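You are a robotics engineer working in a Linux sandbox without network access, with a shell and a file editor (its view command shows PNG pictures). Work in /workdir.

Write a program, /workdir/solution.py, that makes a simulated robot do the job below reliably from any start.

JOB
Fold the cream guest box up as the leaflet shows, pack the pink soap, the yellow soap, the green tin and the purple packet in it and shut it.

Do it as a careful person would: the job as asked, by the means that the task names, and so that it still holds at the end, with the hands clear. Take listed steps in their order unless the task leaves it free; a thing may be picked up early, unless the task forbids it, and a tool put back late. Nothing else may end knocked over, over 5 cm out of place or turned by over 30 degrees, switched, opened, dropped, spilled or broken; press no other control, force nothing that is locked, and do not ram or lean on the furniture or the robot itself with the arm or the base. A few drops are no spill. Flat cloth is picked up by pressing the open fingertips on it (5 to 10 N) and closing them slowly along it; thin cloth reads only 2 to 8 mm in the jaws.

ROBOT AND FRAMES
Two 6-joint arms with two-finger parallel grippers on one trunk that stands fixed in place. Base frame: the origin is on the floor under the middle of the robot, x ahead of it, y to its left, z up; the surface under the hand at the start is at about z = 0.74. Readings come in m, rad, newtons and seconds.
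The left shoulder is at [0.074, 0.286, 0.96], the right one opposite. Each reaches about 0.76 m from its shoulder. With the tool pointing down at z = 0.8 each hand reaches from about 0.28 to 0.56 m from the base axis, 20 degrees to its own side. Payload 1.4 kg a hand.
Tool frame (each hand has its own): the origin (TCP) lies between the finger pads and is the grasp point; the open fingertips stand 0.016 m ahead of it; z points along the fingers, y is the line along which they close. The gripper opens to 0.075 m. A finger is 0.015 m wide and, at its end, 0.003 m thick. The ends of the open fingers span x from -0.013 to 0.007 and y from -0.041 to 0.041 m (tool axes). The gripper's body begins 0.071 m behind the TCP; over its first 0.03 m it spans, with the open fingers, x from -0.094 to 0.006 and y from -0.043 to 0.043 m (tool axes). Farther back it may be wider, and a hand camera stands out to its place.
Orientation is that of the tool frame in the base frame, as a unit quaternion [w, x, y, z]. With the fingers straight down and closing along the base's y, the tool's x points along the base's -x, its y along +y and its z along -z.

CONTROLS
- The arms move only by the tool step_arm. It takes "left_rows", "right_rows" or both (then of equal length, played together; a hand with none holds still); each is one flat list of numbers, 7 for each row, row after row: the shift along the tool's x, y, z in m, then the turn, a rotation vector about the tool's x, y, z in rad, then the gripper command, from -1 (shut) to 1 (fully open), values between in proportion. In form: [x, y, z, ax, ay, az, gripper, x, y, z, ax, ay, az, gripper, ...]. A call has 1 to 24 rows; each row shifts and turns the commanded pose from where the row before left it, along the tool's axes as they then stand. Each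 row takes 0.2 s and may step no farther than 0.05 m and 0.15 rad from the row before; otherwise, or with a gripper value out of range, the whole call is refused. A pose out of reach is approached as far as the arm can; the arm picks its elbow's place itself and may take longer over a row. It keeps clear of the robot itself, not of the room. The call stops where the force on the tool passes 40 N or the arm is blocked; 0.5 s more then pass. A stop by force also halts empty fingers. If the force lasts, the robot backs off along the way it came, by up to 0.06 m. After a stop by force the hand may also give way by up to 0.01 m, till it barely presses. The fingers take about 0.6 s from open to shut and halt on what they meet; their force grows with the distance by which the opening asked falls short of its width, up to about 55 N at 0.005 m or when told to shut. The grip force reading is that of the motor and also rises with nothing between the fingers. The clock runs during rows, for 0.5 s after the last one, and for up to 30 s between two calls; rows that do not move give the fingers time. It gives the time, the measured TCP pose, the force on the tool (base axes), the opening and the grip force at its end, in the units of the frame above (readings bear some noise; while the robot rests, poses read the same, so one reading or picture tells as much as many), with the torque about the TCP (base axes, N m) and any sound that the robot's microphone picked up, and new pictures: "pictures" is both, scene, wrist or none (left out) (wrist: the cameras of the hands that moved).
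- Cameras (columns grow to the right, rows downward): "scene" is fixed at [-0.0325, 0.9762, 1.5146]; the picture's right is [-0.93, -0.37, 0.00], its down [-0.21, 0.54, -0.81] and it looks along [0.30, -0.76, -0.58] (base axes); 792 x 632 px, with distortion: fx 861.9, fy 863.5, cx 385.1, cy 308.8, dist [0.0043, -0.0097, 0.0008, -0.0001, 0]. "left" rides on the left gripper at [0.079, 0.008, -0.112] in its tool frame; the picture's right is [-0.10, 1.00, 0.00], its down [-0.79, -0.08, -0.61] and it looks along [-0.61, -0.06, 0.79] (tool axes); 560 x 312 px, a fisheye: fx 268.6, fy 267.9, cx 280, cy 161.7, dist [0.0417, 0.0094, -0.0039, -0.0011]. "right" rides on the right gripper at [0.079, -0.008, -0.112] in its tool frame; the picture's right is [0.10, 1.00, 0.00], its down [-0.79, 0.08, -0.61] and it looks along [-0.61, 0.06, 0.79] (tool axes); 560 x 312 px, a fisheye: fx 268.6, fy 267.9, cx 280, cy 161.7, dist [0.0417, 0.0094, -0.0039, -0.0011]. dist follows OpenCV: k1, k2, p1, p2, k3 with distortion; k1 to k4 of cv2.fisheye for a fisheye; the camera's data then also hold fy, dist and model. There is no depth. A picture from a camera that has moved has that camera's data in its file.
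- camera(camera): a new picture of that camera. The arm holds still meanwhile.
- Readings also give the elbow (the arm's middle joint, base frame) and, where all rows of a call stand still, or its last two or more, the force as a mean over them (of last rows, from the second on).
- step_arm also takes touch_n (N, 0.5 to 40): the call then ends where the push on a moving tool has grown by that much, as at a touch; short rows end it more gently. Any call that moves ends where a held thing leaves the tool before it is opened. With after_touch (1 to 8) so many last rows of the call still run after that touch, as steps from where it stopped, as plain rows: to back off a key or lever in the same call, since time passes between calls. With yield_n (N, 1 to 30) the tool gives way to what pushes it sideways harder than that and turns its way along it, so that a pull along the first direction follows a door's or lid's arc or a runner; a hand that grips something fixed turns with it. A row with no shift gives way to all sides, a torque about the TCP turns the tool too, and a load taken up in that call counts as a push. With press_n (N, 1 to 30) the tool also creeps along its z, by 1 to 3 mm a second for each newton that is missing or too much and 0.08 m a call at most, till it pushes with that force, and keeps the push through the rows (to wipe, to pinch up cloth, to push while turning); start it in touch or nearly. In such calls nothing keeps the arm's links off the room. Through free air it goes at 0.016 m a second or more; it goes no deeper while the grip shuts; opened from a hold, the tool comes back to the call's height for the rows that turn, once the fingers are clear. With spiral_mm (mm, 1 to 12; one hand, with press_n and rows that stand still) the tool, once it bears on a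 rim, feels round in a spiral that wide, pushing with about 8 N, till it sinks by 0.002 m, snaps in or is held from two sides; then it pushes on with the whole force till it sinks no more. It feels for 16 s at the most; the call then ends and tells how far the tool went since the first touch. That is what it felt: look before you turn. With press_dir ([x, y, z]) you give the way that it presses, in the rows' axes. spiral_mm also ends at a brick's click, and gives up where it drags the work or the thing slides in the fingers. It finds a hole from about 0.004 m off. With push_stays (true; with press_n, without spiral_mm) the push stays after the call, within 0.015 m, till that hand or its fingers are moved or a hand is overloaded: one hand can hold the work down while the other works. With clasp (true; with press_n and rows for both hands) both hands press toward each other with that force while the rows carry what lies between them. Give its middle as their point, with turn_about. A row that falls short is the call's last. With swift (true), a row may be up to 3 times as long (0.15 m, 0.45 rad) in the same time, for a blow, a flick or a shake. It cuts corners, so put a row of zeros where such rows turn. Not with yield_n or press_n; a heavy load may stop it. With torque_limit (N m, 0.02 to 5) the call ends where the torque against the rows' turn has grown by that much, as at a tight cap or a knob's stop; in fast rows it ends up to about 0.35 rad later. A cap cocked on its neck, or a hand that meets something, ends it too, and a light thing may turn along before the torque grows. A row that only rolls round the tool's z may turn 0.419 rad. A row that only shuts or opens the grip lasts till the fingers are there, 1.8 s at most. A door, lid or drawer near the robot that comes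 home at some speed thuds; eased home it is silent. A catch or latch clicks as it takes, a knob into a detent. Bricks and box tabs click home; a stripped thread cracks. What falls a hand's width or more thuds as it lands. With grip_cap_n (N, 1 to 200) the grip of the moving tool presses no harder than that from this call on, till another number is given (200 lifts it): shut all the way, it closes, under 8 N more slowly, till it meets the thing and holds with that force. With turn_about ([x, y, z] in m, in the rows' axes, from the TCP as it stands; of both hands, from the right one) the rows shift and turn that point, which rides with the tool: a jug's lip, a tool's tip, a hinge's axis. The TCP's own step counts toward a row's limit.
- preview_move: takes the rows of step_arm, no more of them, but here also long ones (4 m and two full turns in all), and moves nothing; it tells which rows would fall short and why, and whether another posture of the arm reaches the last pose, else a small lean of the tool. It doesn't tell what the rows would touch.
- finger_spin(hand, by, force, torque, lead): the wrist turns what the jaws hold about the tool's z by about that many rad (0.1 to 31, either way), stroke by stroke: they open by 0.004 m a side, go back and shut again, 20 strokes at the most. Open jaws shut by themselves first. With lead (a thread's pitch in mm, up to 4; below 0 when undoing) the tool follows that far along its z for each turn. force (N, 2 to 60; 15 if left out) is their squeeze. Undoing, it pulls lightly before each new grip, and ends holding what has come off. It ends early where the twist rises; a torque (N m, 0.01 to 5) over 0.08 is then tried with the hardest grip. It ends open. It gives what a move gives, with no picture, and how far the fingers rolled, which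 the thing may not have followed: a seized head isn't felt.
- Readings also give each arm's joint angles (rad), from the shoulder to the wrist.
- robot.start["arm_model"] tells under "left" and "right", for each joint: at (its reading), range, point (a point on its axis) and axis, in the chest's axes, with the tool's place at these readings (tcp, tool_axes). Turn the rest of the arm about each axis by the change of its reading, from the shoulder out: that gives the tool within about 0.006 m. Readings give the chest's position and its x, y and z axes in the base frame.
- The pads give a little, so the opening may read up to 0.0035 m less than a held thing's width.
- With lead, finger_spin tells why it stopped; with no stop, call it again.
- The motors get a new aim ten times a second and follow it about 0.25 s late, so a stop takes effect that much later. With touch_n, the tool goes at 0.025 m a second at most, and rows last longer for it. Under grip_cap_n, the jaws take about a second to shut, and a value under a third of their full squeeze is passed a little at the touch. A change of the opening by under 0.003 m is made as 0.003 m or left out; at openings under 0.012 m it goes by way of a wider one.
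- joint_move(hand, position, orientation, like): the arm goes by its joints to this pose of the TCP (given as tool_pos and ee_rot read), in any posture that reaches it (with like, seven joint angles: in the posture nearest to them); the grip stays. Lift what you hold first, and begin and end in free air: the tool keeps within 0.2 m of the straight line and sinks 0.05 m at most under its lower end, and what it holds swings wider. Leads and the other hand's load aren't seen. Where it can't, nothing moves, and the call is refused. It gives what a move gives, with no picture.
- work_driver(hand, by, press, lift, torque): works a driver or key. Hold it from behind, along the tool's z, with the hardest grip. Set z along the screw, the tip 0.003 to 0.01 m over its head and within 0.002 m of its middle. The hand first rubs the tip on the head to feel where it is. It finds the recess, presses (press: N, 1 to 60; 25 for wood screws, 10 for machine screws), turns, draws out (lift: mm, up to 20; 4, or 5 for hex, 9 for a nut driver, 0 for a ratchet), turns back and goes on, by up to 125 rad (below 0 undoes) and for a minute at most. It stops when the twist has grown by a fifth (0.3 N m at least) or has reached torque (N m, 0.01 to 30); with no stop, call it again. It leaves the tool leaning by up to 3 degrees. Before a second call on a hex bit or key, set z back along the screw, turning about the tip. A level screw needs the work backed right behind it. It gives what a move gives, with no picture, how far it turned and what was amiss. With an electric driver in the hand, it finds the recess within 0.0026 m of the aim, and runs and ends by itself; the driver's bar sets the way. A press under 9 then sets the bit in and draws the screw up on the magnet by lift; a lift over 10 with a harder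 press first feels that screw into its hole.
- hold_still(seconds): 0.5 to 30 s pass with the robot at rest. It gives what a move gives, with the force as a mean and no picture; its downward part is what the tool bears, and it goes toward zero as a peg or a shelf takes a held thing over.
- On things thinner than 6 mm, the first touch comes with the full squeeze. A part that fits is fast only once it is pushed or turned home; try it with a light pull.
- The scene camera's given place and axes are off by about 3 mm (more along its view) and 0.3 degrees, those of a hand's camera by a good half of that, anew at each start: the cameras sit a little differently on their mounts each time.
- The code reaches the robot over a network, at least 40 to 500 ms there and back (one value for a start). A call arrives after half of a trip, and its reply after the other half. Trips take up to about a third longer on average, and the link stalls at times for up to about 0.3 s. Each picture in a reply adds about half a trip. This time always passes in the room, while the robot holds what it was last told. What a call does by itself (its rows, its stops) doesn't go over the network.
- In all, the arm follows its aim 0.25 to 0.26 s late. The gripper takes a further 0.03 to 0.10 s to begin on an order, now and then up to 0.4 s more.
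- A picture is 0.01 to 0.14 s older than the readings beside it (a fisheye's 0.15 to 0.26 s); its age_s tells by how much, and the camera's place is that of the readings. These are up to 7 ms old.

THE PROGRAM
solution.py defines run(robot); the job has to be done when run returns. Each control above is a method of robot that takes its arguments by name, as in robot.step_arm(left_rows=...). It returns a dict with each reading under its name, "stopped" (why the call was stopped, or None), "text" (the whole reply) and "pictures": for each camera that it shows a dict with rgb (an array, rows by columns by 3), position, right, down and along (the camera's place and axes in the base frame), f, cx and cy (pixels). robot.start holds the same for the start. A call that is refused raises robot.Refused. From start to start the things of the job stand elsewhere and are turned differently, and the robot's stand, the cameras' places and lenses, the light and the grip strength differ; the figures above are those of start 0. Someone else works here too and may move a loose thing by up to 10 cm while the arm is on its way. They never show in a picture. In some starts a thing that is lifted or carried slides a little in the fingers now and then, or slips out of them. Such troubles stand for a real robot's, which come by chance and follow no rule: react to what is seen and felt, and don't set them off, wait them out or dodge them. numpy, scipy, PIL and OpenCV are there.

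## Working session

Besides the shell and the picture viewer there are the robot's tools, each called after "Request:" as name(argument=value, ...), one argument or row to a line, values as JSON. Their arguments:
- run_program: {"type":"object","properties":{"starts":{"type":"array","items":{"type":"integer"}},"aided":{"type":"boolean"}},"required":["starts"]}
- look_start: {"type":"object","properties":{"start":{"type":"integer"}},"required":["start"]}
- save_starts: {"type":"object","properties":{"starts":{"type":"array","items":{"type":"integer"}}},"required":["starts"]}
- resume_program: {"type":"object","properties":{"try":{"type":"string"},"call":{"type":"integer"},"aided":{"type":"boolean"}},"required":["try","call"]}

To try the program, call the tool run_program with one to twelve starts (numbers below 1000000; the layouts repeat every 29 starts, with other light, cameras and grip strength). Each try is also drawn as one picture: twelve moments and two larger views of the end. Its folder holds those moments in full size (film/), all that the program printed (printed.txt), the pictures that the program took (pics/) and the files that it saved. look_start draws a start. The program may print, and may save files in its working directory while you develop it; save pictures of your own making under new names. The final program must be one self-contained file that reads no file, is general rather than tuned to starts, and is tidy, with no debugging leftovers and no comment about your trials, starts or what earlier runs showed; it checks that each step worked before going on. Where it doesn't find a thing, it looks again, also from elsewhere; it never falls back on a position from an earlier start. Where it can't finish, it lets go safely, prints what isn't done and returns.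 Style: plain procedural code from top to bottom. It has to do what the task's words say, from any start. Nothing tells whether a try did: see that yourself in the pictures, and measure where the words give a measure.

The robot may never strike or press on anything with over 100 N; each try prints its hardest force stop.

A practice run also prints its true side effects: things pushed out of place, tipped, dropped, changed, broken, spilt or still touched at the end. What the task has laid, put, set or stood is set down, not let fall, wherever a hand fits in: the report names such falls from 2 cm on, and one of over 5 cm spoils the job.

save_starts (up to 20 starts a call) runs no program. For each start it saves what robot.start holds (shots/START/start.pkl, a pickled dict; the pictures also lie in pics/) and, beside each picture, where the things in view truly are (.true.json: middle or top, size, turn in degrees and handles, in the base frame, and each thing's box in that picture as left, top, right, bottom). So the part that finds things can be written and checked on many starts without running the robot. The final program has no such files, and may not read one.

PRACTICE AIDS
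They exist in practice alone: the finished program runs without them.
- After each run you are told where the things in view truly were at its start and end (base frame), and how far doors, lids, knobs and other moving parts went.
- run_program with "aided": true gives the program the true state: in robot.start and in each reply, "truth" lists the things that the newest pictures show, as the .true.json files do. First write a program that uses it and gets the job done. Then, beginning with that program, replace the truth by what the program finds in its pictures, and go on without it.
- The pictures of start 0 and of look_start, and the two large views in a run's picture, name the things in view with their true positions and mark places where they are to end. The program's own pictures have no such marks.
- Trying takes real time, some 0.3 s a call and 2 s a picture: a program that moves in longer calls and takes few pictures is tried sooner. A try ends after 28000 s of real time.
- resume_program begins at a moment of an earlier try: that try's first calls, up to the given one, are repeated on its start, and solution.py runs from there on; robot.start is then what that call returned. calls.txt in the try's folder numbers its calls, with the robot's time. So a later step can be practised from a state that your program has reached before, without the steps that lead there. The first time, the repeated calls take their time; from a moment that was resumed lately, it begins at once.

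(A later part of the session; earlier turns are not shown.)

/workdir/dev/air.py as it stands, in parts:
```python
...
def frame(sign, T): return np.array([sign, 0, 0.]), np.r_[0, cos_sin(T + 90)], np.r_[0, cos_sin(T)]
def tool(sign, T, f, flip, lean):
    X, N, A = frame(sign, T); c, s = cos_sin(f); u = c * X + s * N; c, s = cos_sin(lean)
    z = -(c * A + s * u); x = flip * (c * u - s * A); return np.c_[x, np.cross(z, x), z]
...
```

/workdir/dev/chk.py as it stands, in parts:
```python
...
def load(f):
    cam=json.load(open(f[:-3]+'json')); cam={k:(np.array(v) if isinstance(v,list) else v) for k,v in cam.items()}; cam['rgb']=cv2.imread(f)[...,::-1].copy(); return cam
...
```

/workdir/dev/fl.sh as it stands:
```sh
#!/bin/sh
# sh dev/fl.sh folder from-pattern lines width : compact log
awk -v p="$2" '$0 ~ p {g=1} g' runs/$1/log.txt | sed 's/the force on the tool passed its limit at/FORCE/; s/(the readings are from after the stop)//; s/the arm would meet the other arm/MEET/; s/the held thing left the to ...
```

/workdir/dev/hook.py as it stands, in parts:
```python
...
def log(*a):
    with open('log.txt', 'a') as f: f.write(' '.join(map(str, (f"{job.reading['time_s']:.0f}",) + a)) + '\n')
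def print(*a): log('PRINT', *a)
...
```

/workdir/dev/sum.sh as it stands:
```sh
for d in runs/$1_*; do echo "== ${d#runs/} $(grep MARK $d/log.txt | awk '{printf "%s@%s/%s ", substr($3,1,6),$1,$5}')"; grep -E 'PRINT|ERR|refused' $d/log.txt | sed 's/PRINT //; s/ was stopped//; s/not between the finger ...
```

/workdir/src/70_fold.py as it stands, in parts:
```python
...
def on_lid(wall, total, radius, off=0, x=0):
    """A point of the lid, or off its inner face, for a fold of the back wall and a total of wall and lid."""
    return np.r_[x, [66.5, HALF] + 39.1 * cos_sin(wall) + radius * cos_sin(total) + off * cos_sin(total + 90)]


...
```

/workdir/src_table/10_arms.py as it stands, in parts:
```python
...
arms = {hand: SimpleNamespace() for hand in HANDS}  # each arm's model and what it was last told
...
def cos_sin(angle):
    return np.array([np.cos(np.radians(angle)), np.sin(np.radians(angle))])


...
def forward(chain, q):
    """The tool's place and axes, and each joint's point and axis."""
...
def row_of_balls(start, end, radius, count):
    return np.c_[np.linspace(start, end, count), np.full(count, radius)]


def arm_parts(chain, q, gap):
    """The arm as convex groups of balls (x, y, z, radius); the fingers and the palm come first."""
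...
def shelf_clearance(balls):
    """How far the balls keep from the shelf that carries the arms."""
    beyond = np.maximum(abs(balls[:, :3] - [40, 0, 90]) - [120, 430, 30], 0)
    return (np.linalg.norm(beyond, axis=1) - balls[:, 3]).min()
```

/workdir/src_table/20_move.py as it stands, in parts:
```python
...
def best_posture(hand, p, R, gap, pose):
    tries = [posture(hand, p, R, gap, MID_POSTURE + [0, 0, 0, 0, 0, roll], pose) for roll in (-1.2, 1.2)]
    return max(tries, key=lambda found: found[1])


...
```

```bash
cd /workdir; sh dev/sum.sh 080 120 12; sh dev/fl.sh 080_start189 'MARK fold_back_wall' 200 125 | awk '/MARK pack_things/{exit} {print}' | grep -v -E ' \. (unpin|pin|feel_tabl|pinch_up) '
```

```text
== 080_start187 fold_s@152/104 fold_s@226/148 fold_e@326/217 fold_e@393/241 fold_f@471/275 lock_f@544/326 lock_f@594/356 lock_f@619/368 lock_f@670/400 lock_f@722/432 lock_f@771/461 lock_f@820/490 fold_f@884/529 lock_f@893/536 lock_f@946/568 lock_f@975/586 lock_f@1033/623 lock_f@1102/665 lock_f@1150/697 lock_f@1198/726 lock_f@1247/755 fold_f@1308/791 lock_f@1333/807 lock_f@1382/836 lock_f@1434/868 lock_f@1486/900 lock_f@1537/932 lock_f@1589/964 lock_f@1655/1003 lock_f@1700/1032 
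      1 613 lock_front: the double wall did not close
      1 862 lock_front: stopped in row 2 (right hand): the force on the tool passed its limit at 40 N (the readings are from aft
      1 864 fold_front is begun again: the tabs of the front wall did not lock
      1 969 lock_front: stopped in row 2 (left hand): the force on the tool passed its limit at 40 N (the readings are from afte
      1 1293 fold_front is begun again: the tabs of the front wall did not lock
      1 1744 not done: shutting it (the tabs of the front wall did not lock)
== 080_start189 fold_s@206/124 fold_s@284/166 fold_e@402/235 fold_e@476/259 fold_f@564/293 lock_f@648/342 lock_f@728/391 fold_b@797/430 fold_w@876/468 fold_w@1000/515 fold_l@1141/563 pack_t@1226/598 shut_l@1470/745 tuck_f@1493/754 
      1 888    !! refused joint_move it found no way there; nothing moved
      1 889 twist_wing: the left lid wing is nbf
      1 901    !! refused joint_move it found no way there; nothing moved
      2 906 twist_wing: the left lid wing is nbf
      1 1375 pack: the green tin is nbf
      1 1548 the box is folded, packed and shut
== 080_start190 fold_s@173/120 fold_s@241/163 fold_e@342/232 fold_e@408/256 fold_f@487/290 lock_f@558/339 lock_f@611/371 lock_f@689/413 fold_b@750/453 fold_w@818/490 fold_w@892/513 fold_l@994/559 pack_t@1070/594 shut_l@1249/724 tuck_f@1270/733 
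      1 1136 pack: the yellow soap has been moved
      1 1320 the box is folded, packed and shut
== 080_start191 fold_s@197/117 fold_s@276/159 fold_e@431/251 fold_e@504/275 fold_f@593/309 lock_f@679/359 fold_b@754/402 fold_w@834/441 fold_w@914/464 fold_l@1013/501 pack_t@1099/536 shut_l@1298/653 tuck_f@1321/662 
      1 332 turn_up: the left side is nbf
      1 1376 the box is folded, packed and shut
797 MARK fold_back_wall call 430
816 LOOK29 378,139,3 e-1.8,1.1,0.7 402/0.69/52  fl=0(0)
837 LOOK30 378,138,3 e-1.4,0.2,0.7 429/0.67/56  WT=88(94) IW=91(86) fl=20(19)
843 . scoop l:-1.1,264.8,7.7 F1,1,-0 g27.0/0  IW=85
850 . scoop l:-2.2,259.6,2.3 F1,0,-1 g27.0/0  
852 . scoop l:-0.0,252.1,3.2 F1,1,-1 g27.0/0  
853 . scoop l:0.1,251.4,1.8 F1,2,-0 g27.0/0  
855 . scoop l:-0.9,240.3,18.6 F0,2,0 g2.2/57  fl=52
861 . raise_bac l:0.3,26.5,177.5 F-3,2,-1 g2.2/57  BW=91 LID=16 fl=-11
874 . raise_bac l:0.3,194.6,173.1 F0,-1,-1 g20.2/0  BW=47 fl=2
876 LOOK31 379,136,2 e0.4,2.2,0.3 355/0.79/28  WT=88(95) IW=91(85) BW=44(47) LID=9 fl=-2(2)
876 MARK fold_wing call 468
882 LOOK32 379,139,2 e0.5,-0.2,0.6 552/0.70/26  WT=88(95) IW=91(85) BW=44(47) LID=9 lw=6
882    !! s ["left hand OOR: row 7 (row 7: the arm would meet the robot's body; short by 0.006 m and 0.035 rad)"]
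888    !! refused joint_move it found no way there; nothing moved
888    !! s ["left hand OOR: row 1 (row 1: the arm would meet the robot's body; short by 0.006 m and 0.017 rad)"]
889 . twist_win l:-111.2,160.8,148.7 F-0,-0,0 g35.6/0  
889 PRINT twist_wing was stopped: the left lid wing is not between the fingers
892 . let_go l:-128.0,183.4,190.3 F0,-1,-1 g49.7/0  
895 LOOK33 380,137,2 e-0.0,1.8,0.4 553/0.71/23  WT=88(95) IW=91(85) BW=44(47) LID=9 lw=4
895    !! s ["left hand OOR: row 7 (row 7: the arm would meet the robot's body; short by 0.007 m and 0.035 rad)"]
901    !! refused joint_move it found no way there; nothing moved
906 . twist_win l:-95.3,135.2,103.8 F-0,0,0 g0.0/42 box4,-2,0 BW=35
906 PRINT twist_wing was stopped: the left lid wing is not between the fingers
908 . let_go l:-110.2,158.7,146.0 F-0,-0,-2 g14.0/0 box4,-2,0 
911 LOOK34 383,133,2 e0.7,2.0,0.4 502/0.67/31  WT=88(95) IW=91(84) BW=33(35) LID=6 lw=1
917    !! s ["left hand OOR: row 7 (row 7: the arm would meet the robot's body; short by 0.005 m and 0.0 rad)"]
920 . twist_win l:-101.9,169.9,82.0 F1,1,2 g35.6/0  
920 PRINT twist_wing was stopped: the left lid wing is not between the fingers
923 . let_go l:-122.6,205.3,110.8 F0,-2,-0 g49.7/0  BW=37
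926 LOOK35 383,133,2 e0.4,1.4,0.5 520/0.67/29  WT=88(95) IW=91(84) BW=35(37) LID=5 lw=3
937 . twist_win l:-99.6,163.8,80.5 F0,0,1 g2.2/57  lw=3
944 . twist_win l:-70.2,155.6,91.2 F-2,-1,0 g2.2/57  LID=2 lw=118 fl=-20
957 . twist_win l:-94.1,176.8,144.2 F-0,-1,-1 g22.3/0 box1,2,-1 lw=70
960 LOOK36 385,134,1 e-0.3,1.3,0.4 489/0.63/16  WT=88(95) IW=91(84) BW=37(37) LID=4 lw=70(70)
972 . twist_win l:-87.2,152.9,92.4 F1,-0,1 g2.2/57  
976 . twist_win l:-64.1,160.2,83.7 F1,-2,2 g2.2/57  BW=34 LID=5 lw=154 fl=-3
997 . twist_win l:-78.4,173.5,145.8 F0,-0,-2 g22.0/0  BW=37 lw=92
1000 LOOK37 384,134,1 e0.3,1.3,-0.0 545/0.67/11  WT=88(95) IW=91(84) BW=37(37) LID=4 lw=91(92)
1000 MARK fold_wingR call 515
1028 . grip_upri l:-88.0,0.5,28.3 F1,-0,1 g2.2/57  LID=3
1033 . slide_by_ l:-59.0,-49.7,33.0 F0,1,-0 g2.2/57 box4,11,44 
1035 . slide_by_ l:-93.1,-1.1,61.8 F0,-0,-1 g24.1/0  
1036 LOOK38 387,144,45 e1.8,-0.2,-0.1 487/0.68/54  (90) WT=88(95) IW=91(84)
1059 LOOK39 391,144,46 e2.2,3.4,0.5 446/0.70/31  WT=88(95) IW=91(84) BW=38(38) LID=4(3) rw=2(0)
1070 . twist_win l:94.8,163.2,83.0 F1,0,-1 g2.2/57 box2,3,0 rw=2
1076 . twist_win l:70.1,164.7,83.2 F2,3,3 g3.2/57 box0,3,2 IW=84 BW=32 LID=8 rw=146 fl=-7
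1097 . twist_win l:80.8,172.6,148.0 F1,-0,-1 g22.0/0 box1,2,2 BW=39 LID=3 rw=87
1101 LOOK40 390,143,48 e2.1,1.7,0.6 441/0.66/17  WT=88(95) IW=91(84) BW=39(39) LID=2(2) rw=83(87)
1112 . twist_win l:84.0,154.4,92.1 F-1,1,0 g2.2/57 box2,2,1 WT=95 rw=84 fl=-3
1116 . twist_win l:70.9,158.7,88.3 F3,5,5 g2.2/57  LID=1 rw=153 fl=-10
1137 . twist_win l:77.7,171.9,148.7 F0,-1,-0 g22.0/0  rw=92 fl=-3
1141 LOOK41 390,141,49 e2.7,2.5,0.6 439/0.66/20  WT=88(95) IW=91(84) BW=39(39) LID=1(2) rw=86(92)
1141 MARK fold_lid_flap call 563
1167 . grip_upri l:-87.6,1.1,25.3 F-0,-1,-0 g2.2/57 box1,3,1 
1172 . slide_by_ l:-68.8,83.7,35.3 F-1,-3,-1 g2.2/57 box-11,20,-48 
1174 . slide_by_ l:-89.6,-1.4,63.3 F0,0,-1 g24.1/0  
1175 LOOK42 369,147,-0 e-0.3,-0.5,0.5 474/0.67/38  (90) WT=88(95) IW=91(84)
1194 LOOK43 369,145,-0 e-0.4,1.3,0.5 448/0.67/44  WT=88(95) IW=91(84) BW=36(40) LID=7 fl=-8(-3)
1205 . bend_lid_ l:34.1,194.6,114.8 F1,1,0 g2.2/57  fl=-7
1209 . bend_lid_ l:35.8,170.3,123.7 F-4,-0,1 g2.2/57 box-0,2,1 BW=42 LID=6 fl=96
1224 . bend_lid_ l:35.5,171.0,187.3 F-0,-0,-1 g25.9/0  fl=56
1226 LOOK44 369,144,-0 e-0.2,3.0,0.6 459/0.63/26  WT=88(95) IW=91(84) BW=36(41) LID=10 fl=57(56)
```

```bash
cd /workdir && sh dev/fl.sh 080_start187 'MARK fold_front' 400 135 | grep -v -E ' \. (unpin|feel_tabl|pinch_up) ' | head -75
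```

```text
471 MARK fold_front call 275
486 LOOK22 377,149,1 e1.4,-0.6,-0.4 651/0.77/47  WT=-1(0)
505 LOOK23 378,149,1 e-0.2,-0.1,-0.7 647/0.77/63  WT=8(11)
510 . pin l:-26.1,25.2,12.2 F-0,1,1 g0.0/46  
512 . pin l:-27.4,25.4,4.2 F-1,0,27 g0.0/45  
514 LOOK24 379,148,1 e-1.3,1.4,-0.6 583/0.66/45  FW=-2(0) WT=12 IW=4(1)
522 . scoop r:0.2,-155.5,8.7 F-0,1,2 g26.2/0  
528 . scoop r:-1.2,-149.5,1.5 F0,-0,-1 g26.2/0  
530 . scoop r:-0.3,-143.3,0.6 F-1,-1,1 g26.2/0  
530 . scoop r:-0.3,-143.3,0.7 F0,-1,0 g26.2/0  
532 . scoop r:-0.7,-129.2,24.9 F-0,-3,1 g1.9/59  FW=5 WT=28 IW=16
534 . raise_fro r:-1.5,-116.5,35.8 F-2,-7,2 g1.9/58  FW=9 WT=48
536 . raise_fro r:-0.3,-100.1,38.6 F-1,-2,1 g1.9/60  WT=77
539 . raise_fro r:-1.4,-81.3,68.7 F-0,-5,-2 g1.9/59  FW=66 WT=25 IW=-1
540 . raise_fro r:0.2,-99.6,56.4 F-1,-2,-1 g1.9/58  FW=37 WT=46 IW=7
542 . raise_fro r:0.4,-99.7,86.5 F0,-0,-2 g20.0/0  FW=31 WT=38 IW=6
544 LOOK25 377,148,1 e1.0,0.9,-0.3 648/0.67/26  FW=29(31) WT=35(38) IW=13(6)
544 MARK lock_front call 326
552 . push_fron r:-12.4,-125.4,51.2 F0,-0,1 g41.6/0  
555 . push_fron r:-10.0,-41.5,38.1 F-0,-1,5 g44.8/1  FW=78 WT=93 IW=15
557 . press_inn r:-9.3,-42.5,36.4 F-2,-1,10 g42.1/1  IW=18
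558 . press_inn r:-8.8,-42.2,35.0 F-2,-1,11 g42.1/2  WT=89 IW=25
558 . press_inn r:-10.1,-43.1,23.9 F-1,-1,8 g42.1/1  FW=85 WT=81 IW=55
560 . press_inn r:-10.4,-47.0,7.2 F-0,4,4 g33.5/2  FW=88 WT=98 IW=59
562 . lock_fron r:-13.9,-53.9,1.9 F2,2,1 g31.1/1  WT=95 IW=51
563 . lock_fron r:-14.5,-55.6,1.4 F-0,1,2 g25.4/2  IW=58
565 . lock_fron r:-14.9,-56.5,1.7 F-0,-1,5 g22.4/23  WT=94 IW=65
567 . lock_fron r:-14.7,-60.1,2.4 F-0,-3,3 g15.7/12  WT=75 IW=94
568 . slide_tab r:-14.6,-60.9,2.0 F-1,0,-7 g15.1/9  IW=96
570 . slide_tab r:-14.6,-61.1,2.1 F1,0,-5 g15.1/8  
572 . slide_tab r:-14.3,-60.7,2.7 F1,1,6 g15.1/8  
573 . slide_tab r:-14.0,-61.1,2.8 F1,1,11 g15.1/8  
575 . slide_tab r:-13.7,-61.8,1.5 F-2,-1,0 g15.1/8  
576 . slide_tab r:-14.8,-61.2,2.0 F-0,-0,-4 g14.9/8  WT=73 IW=98
578 . slide_tab r:-14.4,-61.9,1.9 F2,3,-4 g14.9/7  
580 . slide_tab r:-14.1,-61.6,2.5 F-0,-1,4 g14.9/7  
581 . slide_tab r:-13.9,-61.7,2.7 F0,2,10 g14.9/7  
583 . slide_tab r:-13.3,-62.0,1.9 F-1,1,1 g14.9/6  
584 . lock_fron r:-13.7,-65.9,2.1 F1,0,1 g23.8/0  
585 . lock_fron r:-12.0,-62.6,61.3 F-2,-2,-1 g23.8/0  FW=51 WT=55 IW=58
590 . press_wal r:-12.3,-60.3,41.7 F-0,0,20 g0.0/45  WT=59 IW=66
592 . press_wal r:-11.3,-63.3,84.0 F2,2,-1 g0.0/46  WT=55 IW=58
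594 LOOK26 379,148,1 e-0.5,1.6,-0.6 680/0.73/33  FW=48(50) WT=47(55) IW=68(58)
594 MARK lock_front call 356
603 . push_fron r:-10.2,-69.2,24.7 F-0,-4,-0 g72.1/1  FW=85
608 . push_fron r:-10.8,-66.5,13.0 F0,-0,2 g30.0/1  FW=89 WT=72 IW=73
610 . lock_fron r:-9.9,-52.0,8.3 F1,1,0 g34.3/14  FW=81 WT=32 IW=97
612 . lock_fron r:-8.9,-53.8,7.9 F1,2,4 g30.8/34  FW=84 WT=7 IW=123
613 . lock_fron r:-9.0,-54.2,7.6 F0,3,3 g29.7/53  WT=-2 IW=131
613 PRINT lock_front was stopped: the double wall did not close
616 . let_go r:-28.3,-62.5,55.9 F2,1,-1 g43.5/0  FW=52 WT=20 IW=71
619 LOOK27 378,149,2 e0.0,0.2,-1.0 534/0.60/26  FW=51(52) WT=45(20) IW=43(71)
619 MARK lock_front call 368
628 . push_fron r:-9.6,-70.8,24.0 F-1,-4,-2 g72.4/2  FW=85
633 . push_fron r:-10.6,-67.5,11.8 F1,-3,3 g27.8/2  FW=90 WT=46 IW=101
634 . lock_fron r:-11.4,-53.5,1.8 F2,4,0 g31.1/1  FW=86 WT=44 IW=98
636 . lock_fron r:-11.8,-56.3,1.3 F-0,1,-1 g24.8/5  FW=89 WT=38 IW=114
636    !! s ['row 3 (right hand): LEFT']
640 . lock_fron r:-11.0,-57.9,1.9 F0,-0,1 g18.4/3  WT=46 IW=118
641 . lock_fron r:-11.3,-60.1,1.8 F0,0,3 g14.3/5  FW=90 WT=49 IW=121
641    !! s ['row 3 (right hand): LEFT']
645 . slide_tab r:-11.1,-60.6,5.4 F1,0,-3 g13.5/2 box2,2,-1 WT=52
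647 . slide_tab r:-10.8,-62.7,6.1 F1,0,1 g9.2/7 box2,2,-1 WT=59
648 . slide_tab r:-10.8,-62.3,6.5 F1,3,7 g8.9/6 box2,2,-1 WT=60 IW=119
650 . slide_tab r:-10.9,-62.3,4.8 F-0,1,10 g8.9/7 box2,2,-1 
651 . slide_tab r:-10.7,-61.1,1.8 F-2,-2,0 g14.3/1 box2,2,-1 WT=58 IW=113
653 . slide_tab r:-12.3,-60.8,6.1 F2,1,-0 g14.3/2 box2,2,-1 
655 . slide_tab r:-12.7,-62.9,6.9 F-0,2,-6 g8.6/19 box2,2,-1 IW=120
656 . slide_tab r:-11.9,-63.0,7.6 F-0,1,6 g8.6/19 box2,2,-1 
658 . slide_tab r:-11.9,-63.2,7.4 F-3,-3,14 g8.6/20 box2,2,-1 WT=60
659 . slide_tab r:-11.7,-61.5,4.0 F0,1,-0 g13.8/2 box2,2,-1 IW=114
661 . lock_fron r:-11.0,-59.4,4.7 F-0,2,0 g24.0/1 box2,2,-1 FW=88 WT=55 IW=104
662 . lock_fron r:-11.2,-59.4,64.6 F0,-0,-1 g24.0/0 box2,2,-1 FW=52 WT=29 IW=71
666 . press_wal r:-12.3,-58.0,42.0 F-1,1,18 g0.0/45 box2,2,-1 FW=46 WT=37 IW=90
668 . press_wal r:-9.7,-61.1,85.6 F3,5,0 g0.0/45 box2,2,-1 WT=29 IW=71
```

```bash
cd /workdir && cat > dev/lk.py <<'EOF'
import sys,glob,re
for f in sorted(sum([glob.glob(f'/workdir/runs/{r}*/log.txt') for r in sys.argv[1:]],[])):
    S={'FW':0,'WT':0,'IW':0}; on=False; out=[]
    def st(): return f"{S['FW']}/{S['WT']}/{S['IW']}"
    for l in open(f):
        w=l.split()
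        if w[1].startswith('LOOK') or w[1]=='MARK':
            if on: print(f.split('/')[-2].replace('start',''),*out); on=False
            if w[1:3]==['MARK','lock_front']: on=True; out=[st()]; n=0; last=None
            continue
        if w[1]=='.':
            prev=st()
            for k,v in re.findall(r'\b(FW|WT|IW)=(-?\d+)',l): S[k]=int(v)
            if on and w[3].startswith('r:'):
                z=float(w[3].split(',')[2]); g=w[5][1:]
                if w[2]=='lock_fron':
                    n+=1
                    if n==1: out+=['|',prev,f'z{lz:.0f}']
                    if n in(1,4): out+=['|',st(),f'z{z:.0f}']+(['g'+g] if n==4 else [])
                if w[2]=='slide_tab' and last!='slide_tab': out+=['| slide']
                last=w[2]; lz=z
        if on and 'click' in l and 'CLICK' not in out: out+=['CLICK']
        if on and 'PRINT' in l: out+=[' '.join(w[5:9])]
EOF
python3 dev/lk.py 076 078 080_start19 080_start189
```

```text
076_170 32/38/7 | 88/98/58 z17 | 88/98/50 z4 | 88/74/96 z6 g15.3/10 | slide
076_170 51/56/58 | 89/72/75 z13 | 86/72/75 z5 | 88/71/101 z6 g13.9/3 | slide CLICK
076_171 31/39/4 | 88/98/53 z16 | 88/98/46 z11 | 88/75/93 z9 g15.5/21 | slide CLICK
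076_172 27/40/5 | 88/98/56 z15 | 88/95/48 z4 | 88/71/104 z4 g14.0/0 | slide CLICK
076_178 36/40/2 | 88/98/53 z17 | 88/96/47 z3 | 89/76/92 z4 g16.7/20 | slide
076_178 51/56/59 | 91/72/75 z15 | 87/70/75 z3 | 88/75/96 z4 g15.3/12 | slide
076_178 52/57/63 | 88/69/82 z11 | 87/67/78 z3 | 88/72/100 z4 g13.9/6 | slide CLICK
076_180 34/37/7 | 88/98/50 z19 | 88/96/48 z5 | 88/76/92 z4 g16.5/15 | slide
076_180 50/55/59 | 90/74/76 z12 | 87/70/76 z5 | 88/70/101 z4 g14.3/2 | slide CLICK
076_181 29/40/5 | 88/98/58 z16 | 88/96/50 z5 | 88/72/100 z6 g14.4/2 | slide CLICK
076_182 31/40/5 | 90/98/55 z14 | 88/96/48 z5 | 89/70/104 z5 g12.9/7 | slide CLICK
076_183 32/38/2 | 91/98/55 z12 | 88/96/49 z4 | 88/72/100 z6 g14.4/2 | slide CLICK
076_184 33/38/5 | 91/98/57 z15 | 88/96/49 z4 | 89/70/105 z4 g14.1/0 | slide
076_184 53/54/64 | 89/68/79 z14 | 86/61/81 z3 | 89/70/101 z4 g14.1/5 | slide CLICK
076_185 33/39/6 | 88/98/53 z17 | 88/94/49 z3 | 88/71/104 z3 g14.4/0 | slide CLICK
076_186 30/38/8 | 89/98/55 z18 | 88/95/47 z3 | 88/76/92 z4 g16.3/19 | slide CLICK
078_187 33/39/6 | 88/97/59 z3 | 88/96/48 z2 | 88/77/91 z2 g16.5/23 | slide
078_187 50/55/58 | 90/72/75 z15 | 86/69/75 z2 | 88/73/98 z3 g14.6/8 | slide CLICK
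078_189 36/40/2 | 88/98/58 z15 | 88/96/48 z3 | 88/78/101 z4 g13.7/0 | slide CLICK
078_190 31/37/8 | 88/98/54 z15 | 88/98/46 z7 | 88/76/93 z4 g16.0/20 | slide CLICK
078_191 29/39/8 | 88/98/59 z16 | 88/96/49 z4 | 90/74/93 z4 g16.3/19 | slide CLICK
078_193 34/39/4 | 89/98/53 z18 | 88/96/48 z4 | 88/72/101 z6 g14.3/3 | slide CLICK
078_194 33/38/4 | 88/98/59 z12 | 88/96/48 z3 | 88/78/101 z3 g13.6/0 | slide CLICK
078_195 31/39/3 | 88/98/58 z16 | 88/96/48 z4 | 88/72/101 z4 g14.1/2 | slide CLICK
078_196 35/40/2 | 86/92/56 z19 | 86/95/48 z2 | 88/71/103 z3 g13.2/3 | slide CLICK
078_197 30/37/8 | 90/98/55 z15 | 88/95/47 z4 | 89/72/100 z5 g14.6/3 | slide CLICK
078_199 30/37/8 | 91/98/55 z16 | 88/96/47 z4 | 88/72/100 z6 g14.6/3 | slide CLICK
078_201 35/39/4 | 87/98/56 z15 | 87/96/46 z4 | 89/71/102 z4 g13.7/5 | slide CLICK
078_202 33/37/6 | 88/98/59 z9 | 88/95/48 z3 | 88/71/105 z3 g14.5/0 | slide CLICK
080_189 36/33/12 | 88/98/58 z14 | 88/96/47 z4 | 90/70/108 z5 g14.0/0 | slide
080_189 52/56/64 | 90/69/77 z16 | 86/66/77 z4 | 90/69/104 z5 g13.0/11 | slide CLICK
080_190 29/38/6 | 88/98/58 z16 | 88/96/50 z4 | 88/75/95 z5 g15.7/11 | slide
080_190 51/55/57 | 90/74/74 z16 | 86/71/74 z4 | 88/74/97 z4 g14.8/8 | slide
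080_190 52/55/62 | 90/70/76 z16 | 86/66/76 z4 | 90/74/104 z5 g14.0/0 | slide CLICK
080_191 32/40/3 | 88/98/58 z15 | 88/95/50 z4 | 89/73/97 z4 g15.1/10 | slide CLICK
```

```bash
cd /workdir && cat > dev/lk2.py <<'EOF'
import sys,glob,re
for f in sorted(sum([glob.glob(f'/workdir/runs/{r}*/log.txt') for r in sys.argv[1:]],[])):
    S={'FW':0,'WT':0,'IW':0}; out=[]
    for l in open(f):
        w=l.split()
        if w[1].startswith('LOOK') or w[1] in('MARK','END'):
            if out: print(f.split('/')[-2].replace('start',''),*out); out=[]
            continue
        if w[1]=='.':
            for k,v in re.findall(r'\b(FW|WT|IW)=(-?\d+)',l): S[k]=int(v)
            if w[2]=='slide_tab' and 'CLICK' not in out[:-1]:
                n=len([o for o in out if o!='CLICK'])
                out+=[f"{S['WT']}/{S['IW']}z{float(w[3].split(',')[2]):.0f}g{float(w[5][1:].split('/')[0]):.0f}"]
        if 'click' in l and 'CLICK' not in out: out+=['CLICK']
EOF
python3 dev/lk2.py 076 078 080_start19 080_start189
```

```text
076_170 74/96z5g15 74/97z5g15 74/97z6g15 74/97z6g15 74/97z5g15 74/97z5g15 74/97z5g15 74/97z6g15 74/97z6g15 74/97z5g15
076_170 71/101z7g14 71/110z7g9 71/110z8g9 75/105z7g9 75/103z5g14 75/103z15g14 78/103z16g9 CLICK 80/101z16g9
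076_171 75/97z10g15 73/97z10g14 73/97z9g14 73/97z8g14 70/108z5g14 70/108z17g14 70/110z17g9 70/110z17g9 79/102z15g9 79/102z5g14 CLICK
076_172 71/104z14g14 71/108z14g10 71/108z13g10 CLICK 81/100z4g9
076_178 73/98z4g15 73/98z4g15 73/98z5g15 73/98z4g15 73/99z3g15 73/99z4g14 73/99z4g14 73/99z4g14 73/99z4g14 73/99z4g14
076_178 73/98z4g15 73/98z4g15 73/98z4g15 71/102z4g13 71/102z4g14 71/102z6g14 71/107z8g10 71/107z8g10 71/107z7g10 71/107z5g14
076_178 72/100z4g14 70/110z5g9 70/110z6g9 72/108z6g9 74/105z5g14 74/105z16g14 76/105z17g9 76/105z17g9 CLICK 80/100z17g9
076_180 74/97z5g15 74/97z5g15 74/97z5g15 74/97z4g15 74/97z5g15 74/98z6g15 72/100z5g14 72/100z5g14 72/100z4g14 72/96z3g16
076_180 70/101z6g14 70/110z6g9 70/110z6g9 76/104z6g9 76/102z4g14 76/102z15g14 78/102z15g9 78/102z14g9 78/102z14g9 CLICK 80/99z4g14
076_181 72/100z7g14 70/110z8g9 70/110z7g9 77/104z7g9 77/102z6g14 77/102z16g14 78/102z15g9 78/102z16g9 78/102z16g9 CLICK 80/100z6g14
076_182 70/104z6g13 74/106z7g9 74/106z7g9 74/106z6g9 76/102z6g14 76/102z16g14 78/102z16g9 78/102z15g9 78/102z15g9 CLICK 81/100z6g14
076_183 72/100z7g15 72/110z8g9 77/103z8g9 CLICK 80/100z6g9
076_184 70/105z12g14 70/110z12g9 70/110z12g9 70/110z12g9 70/106z4g14 70/106z15g14 70/111z14g9 70/111z14g9 70/111z14g9 70/108z4g14
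076_184 70/101z4g14 70/109z5g10 70/109z4g10 70/109z4g10 74/106z4g14 74/104z17g14 75/104z18g9 75/104z18g9 75/104z17g9 80/98z4g14 CLICK
076_185 71/104z15g14 71/111z15g9 73/107z14g9 CLICK 80/100z13g9
076_186 72/101z6g14 70/107z7g11 70/107z8g10 70/107z8g10 70/107z4g15 70/107z15g15 70/110z15g9 72/109z16g9 CLICK 80/101z15g9
078_187 74/96z3g15 74/96z2g15 74/96z3g15 74/96z3g15 74/98z2g15 74/98z3g15 74/98z3g15 74/98z3g15 74/98z3g15 74/98z2g15
078_187 73/98z2g15 73/99z3g14 70/104z3g12 70/104z4g12 70/104z3g14 70/104z15g14 70/111z16g9 70/108z16g9 80/101z16g9 CLICK 80/99z3g14
078_189 78/101z14g14 79/101z14g9 79/101z15g9 79/101z15g9 CLICK 82/97z4g14
078_190 74/97z4g15 74/97z5g15 74/98z5g15 74/98z4g15 70/106z4g14 70/106z14g14 70/110z14g9 70/110z14g9 75/105z13g9 77/102z4g14 CLICK
078_191 73/98z5g15 73/98z5g14 73/98z4g14 73/100z5g14 73/105z5g14 75/103z15g14 78/103z15g9 CLICK 80/101z15g9
078_193 72/101z6g14 70/108z7g10 70/108z6g10 70/108z6g10 70/104z5g14 70/101z13g14 70/110z13g9 70/110z13g9 78/102z12g9 78/99z6g14 CLICK
078_194 78/101z15g14 80/101z16g9 80/101z16g9 80/101z15g9 CLICK 81/98z4g14
078_195 72/101z5g14 70/110z7g9 70/110z7g9 75/106z7g9 75/103z4g14 75/103z13g14 78/103z13g9 78/103z14g9 78/103z14g9 80/100z4g14 CLICK
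078_196 71/103z4g13 71/110z5g9 71/110z5g9 71/110z5g9 71/110z3g14 71/102z7g14 71/110z8g9 71/110z7g9 80/101z6g9 80/101z4g14 CLICK
078_197 72/100z5g15 70/110z7g9 71/109z8g9 CLICK 80/100z7g9
078_199 72/100z6g15 72/109z6g9 72/108z6g9 76/105z6g9 76/102z5g14 76/102z16g14 78/102z16g9 78/102z16g9 78/102z17g9 80/99z6g14 CLICK
078_201 71/102z5g14 71/109z6g9 71/109z5g9 71/109z4g9 74/104z5g14 74/104z18g14 76/104z19g9 76/104z18g9 78/102z17g9 80/100z5g14 CLICK
078_202 71/105z13g14 71/110z13g9 73/107z13g9 CLICK 80/100z12g9
080_189 70/108z16g14 70/110z17g9 70/110z17g9 70/110z17g9 70/108z5g14 70/101z10g14 70/108z10g10 70/108z10g10 70/108z10g10 70/103z4g14
080_189 69/106z4g12 69/109z7g10 72/109z8g9 79/102z7g9 79/100z6g14 79/100z12g14 CLICK 79/100z12g9
080_190 75/95z5g16 75/96z5g15 75/96z5g15 75/96z5g15 75/96z5g15 75/96z5g15 75/96z5g15 75/96z5g15 75/96z5g15 73/96z5g15
080_190 74/97z5g15 74/97z5g15 74/97z5g15 74/97z5g15 74/97z5g15 72/100z10g14 70/107z10g10 70/107z10g10 70/107z8g10 70/104z5g14
080_190 74/104z16g14 76/104z16g9 76/104z16g9 79/101z16g9 79/101z5g14 79/99z16g14 CLICK 81/99z16g9
080_191 73/97z4g15 73/97z4g15 73/97z4g15 73/97z4g15 73/97z4g15 73/97z4g15 73/99z4g15 73/99z4g14 73/99z4g14 73/108z5g14 CLICK
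```

```bash
cd /workdir && cat > dev/air4.py <<'EOF'
__name__ = 'x'; exec(open('/workdir/dev/air.py').read())
import pickle
def info(W, T, f, flip, lean, pose, back=55, sign=-1):
    X, N, A = frame(sign, T); R = tool(sign, T, f, flip, lean); p = on_lid(W, T, 88, x=82.1 * sign) + 16 * (cos_sin(f) @ [X, N]) - back * R[:, 2]
    q, m = best_posture('left', p, R, 36, np.array(pose, float)); parts = arm_parts(arms['left'].nominal, q, 36)
    c = arms['left'].nominal; pts = forward(c, q)[2]
    hand = np.vstack(parts[:7]); up = row_of_balls(pts[0], pts[1], 40, 4); up = np.vstack([up, row_of_balls(pts[1], pts[2], 40, 10)])
    own = (np.linalg.norm(hand[:, None, :3] - up[:, :3], axis=-1) - hand[:, None, 3] - up[:, 3]).min()
    return f"q{np.degrees(q).round().astype(int).tolist()} m{np.degrees(m):.0f} shelf{min(shelf_clearance(b) for b in parts[:-1]):.0f} own{own:.0f}"
for run, W, T, pose in (('189', 44, 53, (379, 139, 2)), ('189', 33, 39, (383, 133, 2)), ('189', 35, 40, (383, 133, 2)), ('190', 44, 53, None), ('191', 44, 53, None)):
    a, b = pickle.load(open(f'/workdir/runs/080_start{run}/state_fold_wing.pkl', 'rb'))[:2]; vars(arms['left']).update(vars(a['left'])); arms['left'].finger = 0
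    pose = pose or b.pose
    print(run, np.round(pose), info(W, T, 3, 1, 28, pose), '|', info(W, T, 3, 1, 28, pose, 0), a['left'].errors[:6].round(3))
for yaw in (0, -15, -30):
    for f, flip in ((0, 1), (124, 1), (60, -1), (158, -1)): print(yaw, f, flip, info(44, 53, f, flip, 28, (372, 145, yaw), 55 * (f < 100)))
EOF
python3 dev/air4.py; grep -n "OOR" runs/080_start19[01]/log.txt | cut -c1-200; sed -n 468,475p runs/080_start189/calls.txt | cut -c1-200
```

```text
[[-148.  -88.    2.  -88.    2. -118.]
 [ 173.  118.  175.   88.  178.  118.]]
189 [379 139   2] q[-38, -14, 145, 46, 49, -20] m30 shelf65 own-8 | q[-27, -7, 152, 23, 51, -5] m23 shelf36 own21 [ 0.  -0.   0.  -0.1 -0.  -0. ]
189 [383 133   2] q[-49, 12, 138, 50, 39, -37] m37 shelf39 own33 | q[-37, 14, 146, 25, 37, -18] m29 shelf5 own46 [ 0.  -0.   0.  -0.1 -0.  -0. ]
189 [383 133   2] q[-48, 10, 139, 50, 39, -36] m36 shelf43 own29 | q[-36, 12, 147, 24, 38, -17] m28 shelf8 own43 [ 0.  -0.   0.  -0.1 -0.  -0. ]
190 [396. 143.   0.] q[-41, -10, 142, 45, 44, -26] m33 shelf69 own19 | q[-30, -5, 149, 22, 46, -12] m26 shelf30 own40 [ 0. -0.  0.  0.  0.  0.]
191 [361. 159.  -5.] q[-45, -4, 136, 54, 48, -41] m34 shelf70 own40 | q[-34, -1, 144, 33, 48, -27] m31 shelf30 own46 [-0. -0.  0.  0. -0.  0.]
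0 0 1 q[-43, -12, 143, 49, 47, -35] m32 shelf65 own13
0 124 1 q[-12, 11, 124, 61, 83, 105] m13 shelf93 own131
0 60 -1 q[7, -35, 144, 54, 81, -108] m10 shelf92 own64
0 158 -1 q[-4, 36, 98, 75, 71, -41] m13 shelf132 own130
-15 0 1 q[-36, 9, 123, 56, 48, -47] m32 shelf66 own100
-15 124 1 q[-11, 23, 108, 67, 87, 92] m21 shelf146 own181
-15 60 -1 q[-7, -21, 137, 54, 75, -137] m-19 shelf109 own86
-15 158 -1 q[-1, 46, 81, 85, 77, -52] m3 shelf169 own153
-30 0 1 q[-29, 27, 100, 69, 50, -57] m19 shelf116 own167
-30 124 1 q[-8, 34, 92, 73, 91, 81] m15 shelf196 own194
-30 60 -1 q[-11, -6, 125, 57, 74, -157] m-39 shelf134 own130
-30 158 -1 q[3, 57, 61, 96, 83, -61] m-8 shelf208 own154
runs/080_start191/log.txt:60:302    !! s ["left hand OOR: row 13 (row 13: the arm would meet the robot's body; short by 0.008 m and 0.035 rad)"]
runs/080_start191/log.txt:77:342    !! s ["left hand OOR: row 13 (row 13: the arm would meet the robot's body; short by 0.007 m and 0.017 rad)"]
468 877.1 s camera
469 882.2 s step_arm
470 882.5 s camera
471 883.0 s camera
472 883.7 s camera
473 887.9 s step_arm
474 889.2 s step_arm
475 892.5 s step_arm
```

```bash
cd /workdir && cat > dev/air5.py <<'EOF'
__name__ = 'x'; exec(open('/workdir/dev/air.py').read())
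def info(W, T, f, flip, lean, pose, back, sign):
    X, N, A = frame(sign, T); R = tool(sign, T, f, flip, lean); p = on_lid(W, T, 88, x=82.1 * sign) + 16 * (cos_sin(f) @ [X, N]) - back * R[:, 2]
    q, m = best_posture('left', p, R, 36, np.array(pose, float)); parts = arm_parts(arms['left'].nominal, q, 36)
    pts = forward(arms['left'].nominal, q)[2]
    hand = np.vstack(parts[:7]); up = np.vstack([row_of_balls(pts[0], pts[1], 40, 4), row_of_balls(pts[1], pts[2], 40, 10)])
    own = (np.linalg.norm(hand[:, None, :3] - up[:, :3], axis=-1) - hand[:, None, 3] - up[:, 3]).min(); al = np.vstack(parts[:-1])
    return np.degrees(m), shelf_clearance(al), own, pose[0] + 154 - (al @ [1, 0, -.5, 1]).max()
for sign, flip, f0, f1, yaws in ((-1, 1, 0, 120, (-35, -25, -15, -5)), (-1, -1, 64, 158, (-5, 5, 15, 25, 35, 45)), (1, -1, 0, 158, (25, 35, 45, 55, 65))):
    for yaw in yaws:
        P = [(x + .4 * max(yaw, 0), y, yaw) for x in (355, 380, 415) for y in (140, 195)]
        g = np.min([info(W, T, f0, flip, 28, p, b, sign) for p in P for W, T in ((47, 56), (38, 44)) for b in (0, 55)], 0)
        print(sign, flip, yaw, 'grip', g.round(), *[(T, np.min([info(W, T, f, flip, 28, p, 0, sign) for p in P for f in ((f0 + f1) / 2, f1)], 0).round()) for W, T in ((40, 46), (50, 57), (60, 68))])
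EOF
python3 dev/air5.py | sed 's/array//g; s/\.//g; s/  */ /g'
```

```text
[[-148 -88 2 -88 2 -118]
 [ 173 118 175 88 178 118]]
-1 1 -35 grip [-22 106 119 110] (46, ([ -6, 161, 127, 82])) (57, ([ 8, 147, 120, 127])) (68, ([ 16, 128, 105, 170]))
-1 1 -25 grip [ -1 64 127 153] (46, ([ 4, 139, 114, 124])) (57, ([ 13, 131, 104, 161])) (68, ([ 18, 118, 91, 195]))
-1 1 -15 grip [ 13 19 76 198] (46, ([ 11, 112, 96, 168])) (57, ([ 17, 111, 87, 196])) (68, ([ 12, 108, 83, 220]))
-1 1 -5 grip [ 21 4 20 243] (46, ([ 18, 77, 75, 212])) (57, ([ 14, 83, 75, 231])) (68, ([ 1, 86, 83, 245]))
-1 -1 -5 grip [-31 55 57 263] (46, ([ -7, 111, 144, 97])) (57, ([ -2, 110, 124, 112])) (68, ([ 2, 108, 106, 124]))
-1 -1 5 grip [-17 42 40 288] (46, ([ 2, 88, 122, 135])) (57, ([ 5, 90, 103, 142])) (68, ([ 6, 92, 89, 145]))
-1 -1 15 grip [ 3 30 26 311] (46, ([ 11, 70, 92, 173])) (57, ([ 12, 76, 79, 173])) (68, ([ 11, 82, 76, 168]))
-1 -1 25 grip [ 12 16 10 329] (46, ([ 20, 55, 57, 212])) (57, ([ 19, 65, 56, 204])) (68, ([ 16, 75, 64, 191]))
-1 -1 35 grip [ 11 8 1 341] (46, ([ 31, 45, 21, 250])) (57, ([ 27, 59, 42, 236])) (68, ([ 22, 72, 56, 214]))
-1 -1 45 grip [ 14 5 -12 348] (46, ([ 27, 40, 3, 283])) (57, ([ 36, 57, 25, 266])) (68, ([ 26, 73, 56, 237]))
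1 -1 25 grip [-516 169 19 52] (46, ([-19, 71, 72, 150])) (57, ([-13, 88, 100, 136])) (68, ([ -7, 104, 122, 119]))
1 -1 35 grip [-516 129 18 106] (46, ([ -5, 54, 52, 176])) (57, ([ 1, 76, 81, 156])) (68, ([ 5, 97, 114, 133]))
1 -1 45 grip [ -3 95 76 157] (46, ([ 0, 42, 34, 203])) (57, ([ 12, 67, 69, 178])) (68, ([ 16, 92, 112, 151]))
1 -1 55 grip [ 11 70 71 199] (46, ([ -1, 34, 22, 231])) (57, ([ 13, 62, 67, 202])) (68, ([ 19, 90, 116, 171]))
1 -1 65 grip [ 22 45 34 241] (46, ([ 2, 25, 27, 259])) (57, ([ 16, 61, 75, 227])) (68, ([ 21, 91, 102, 193]))
```

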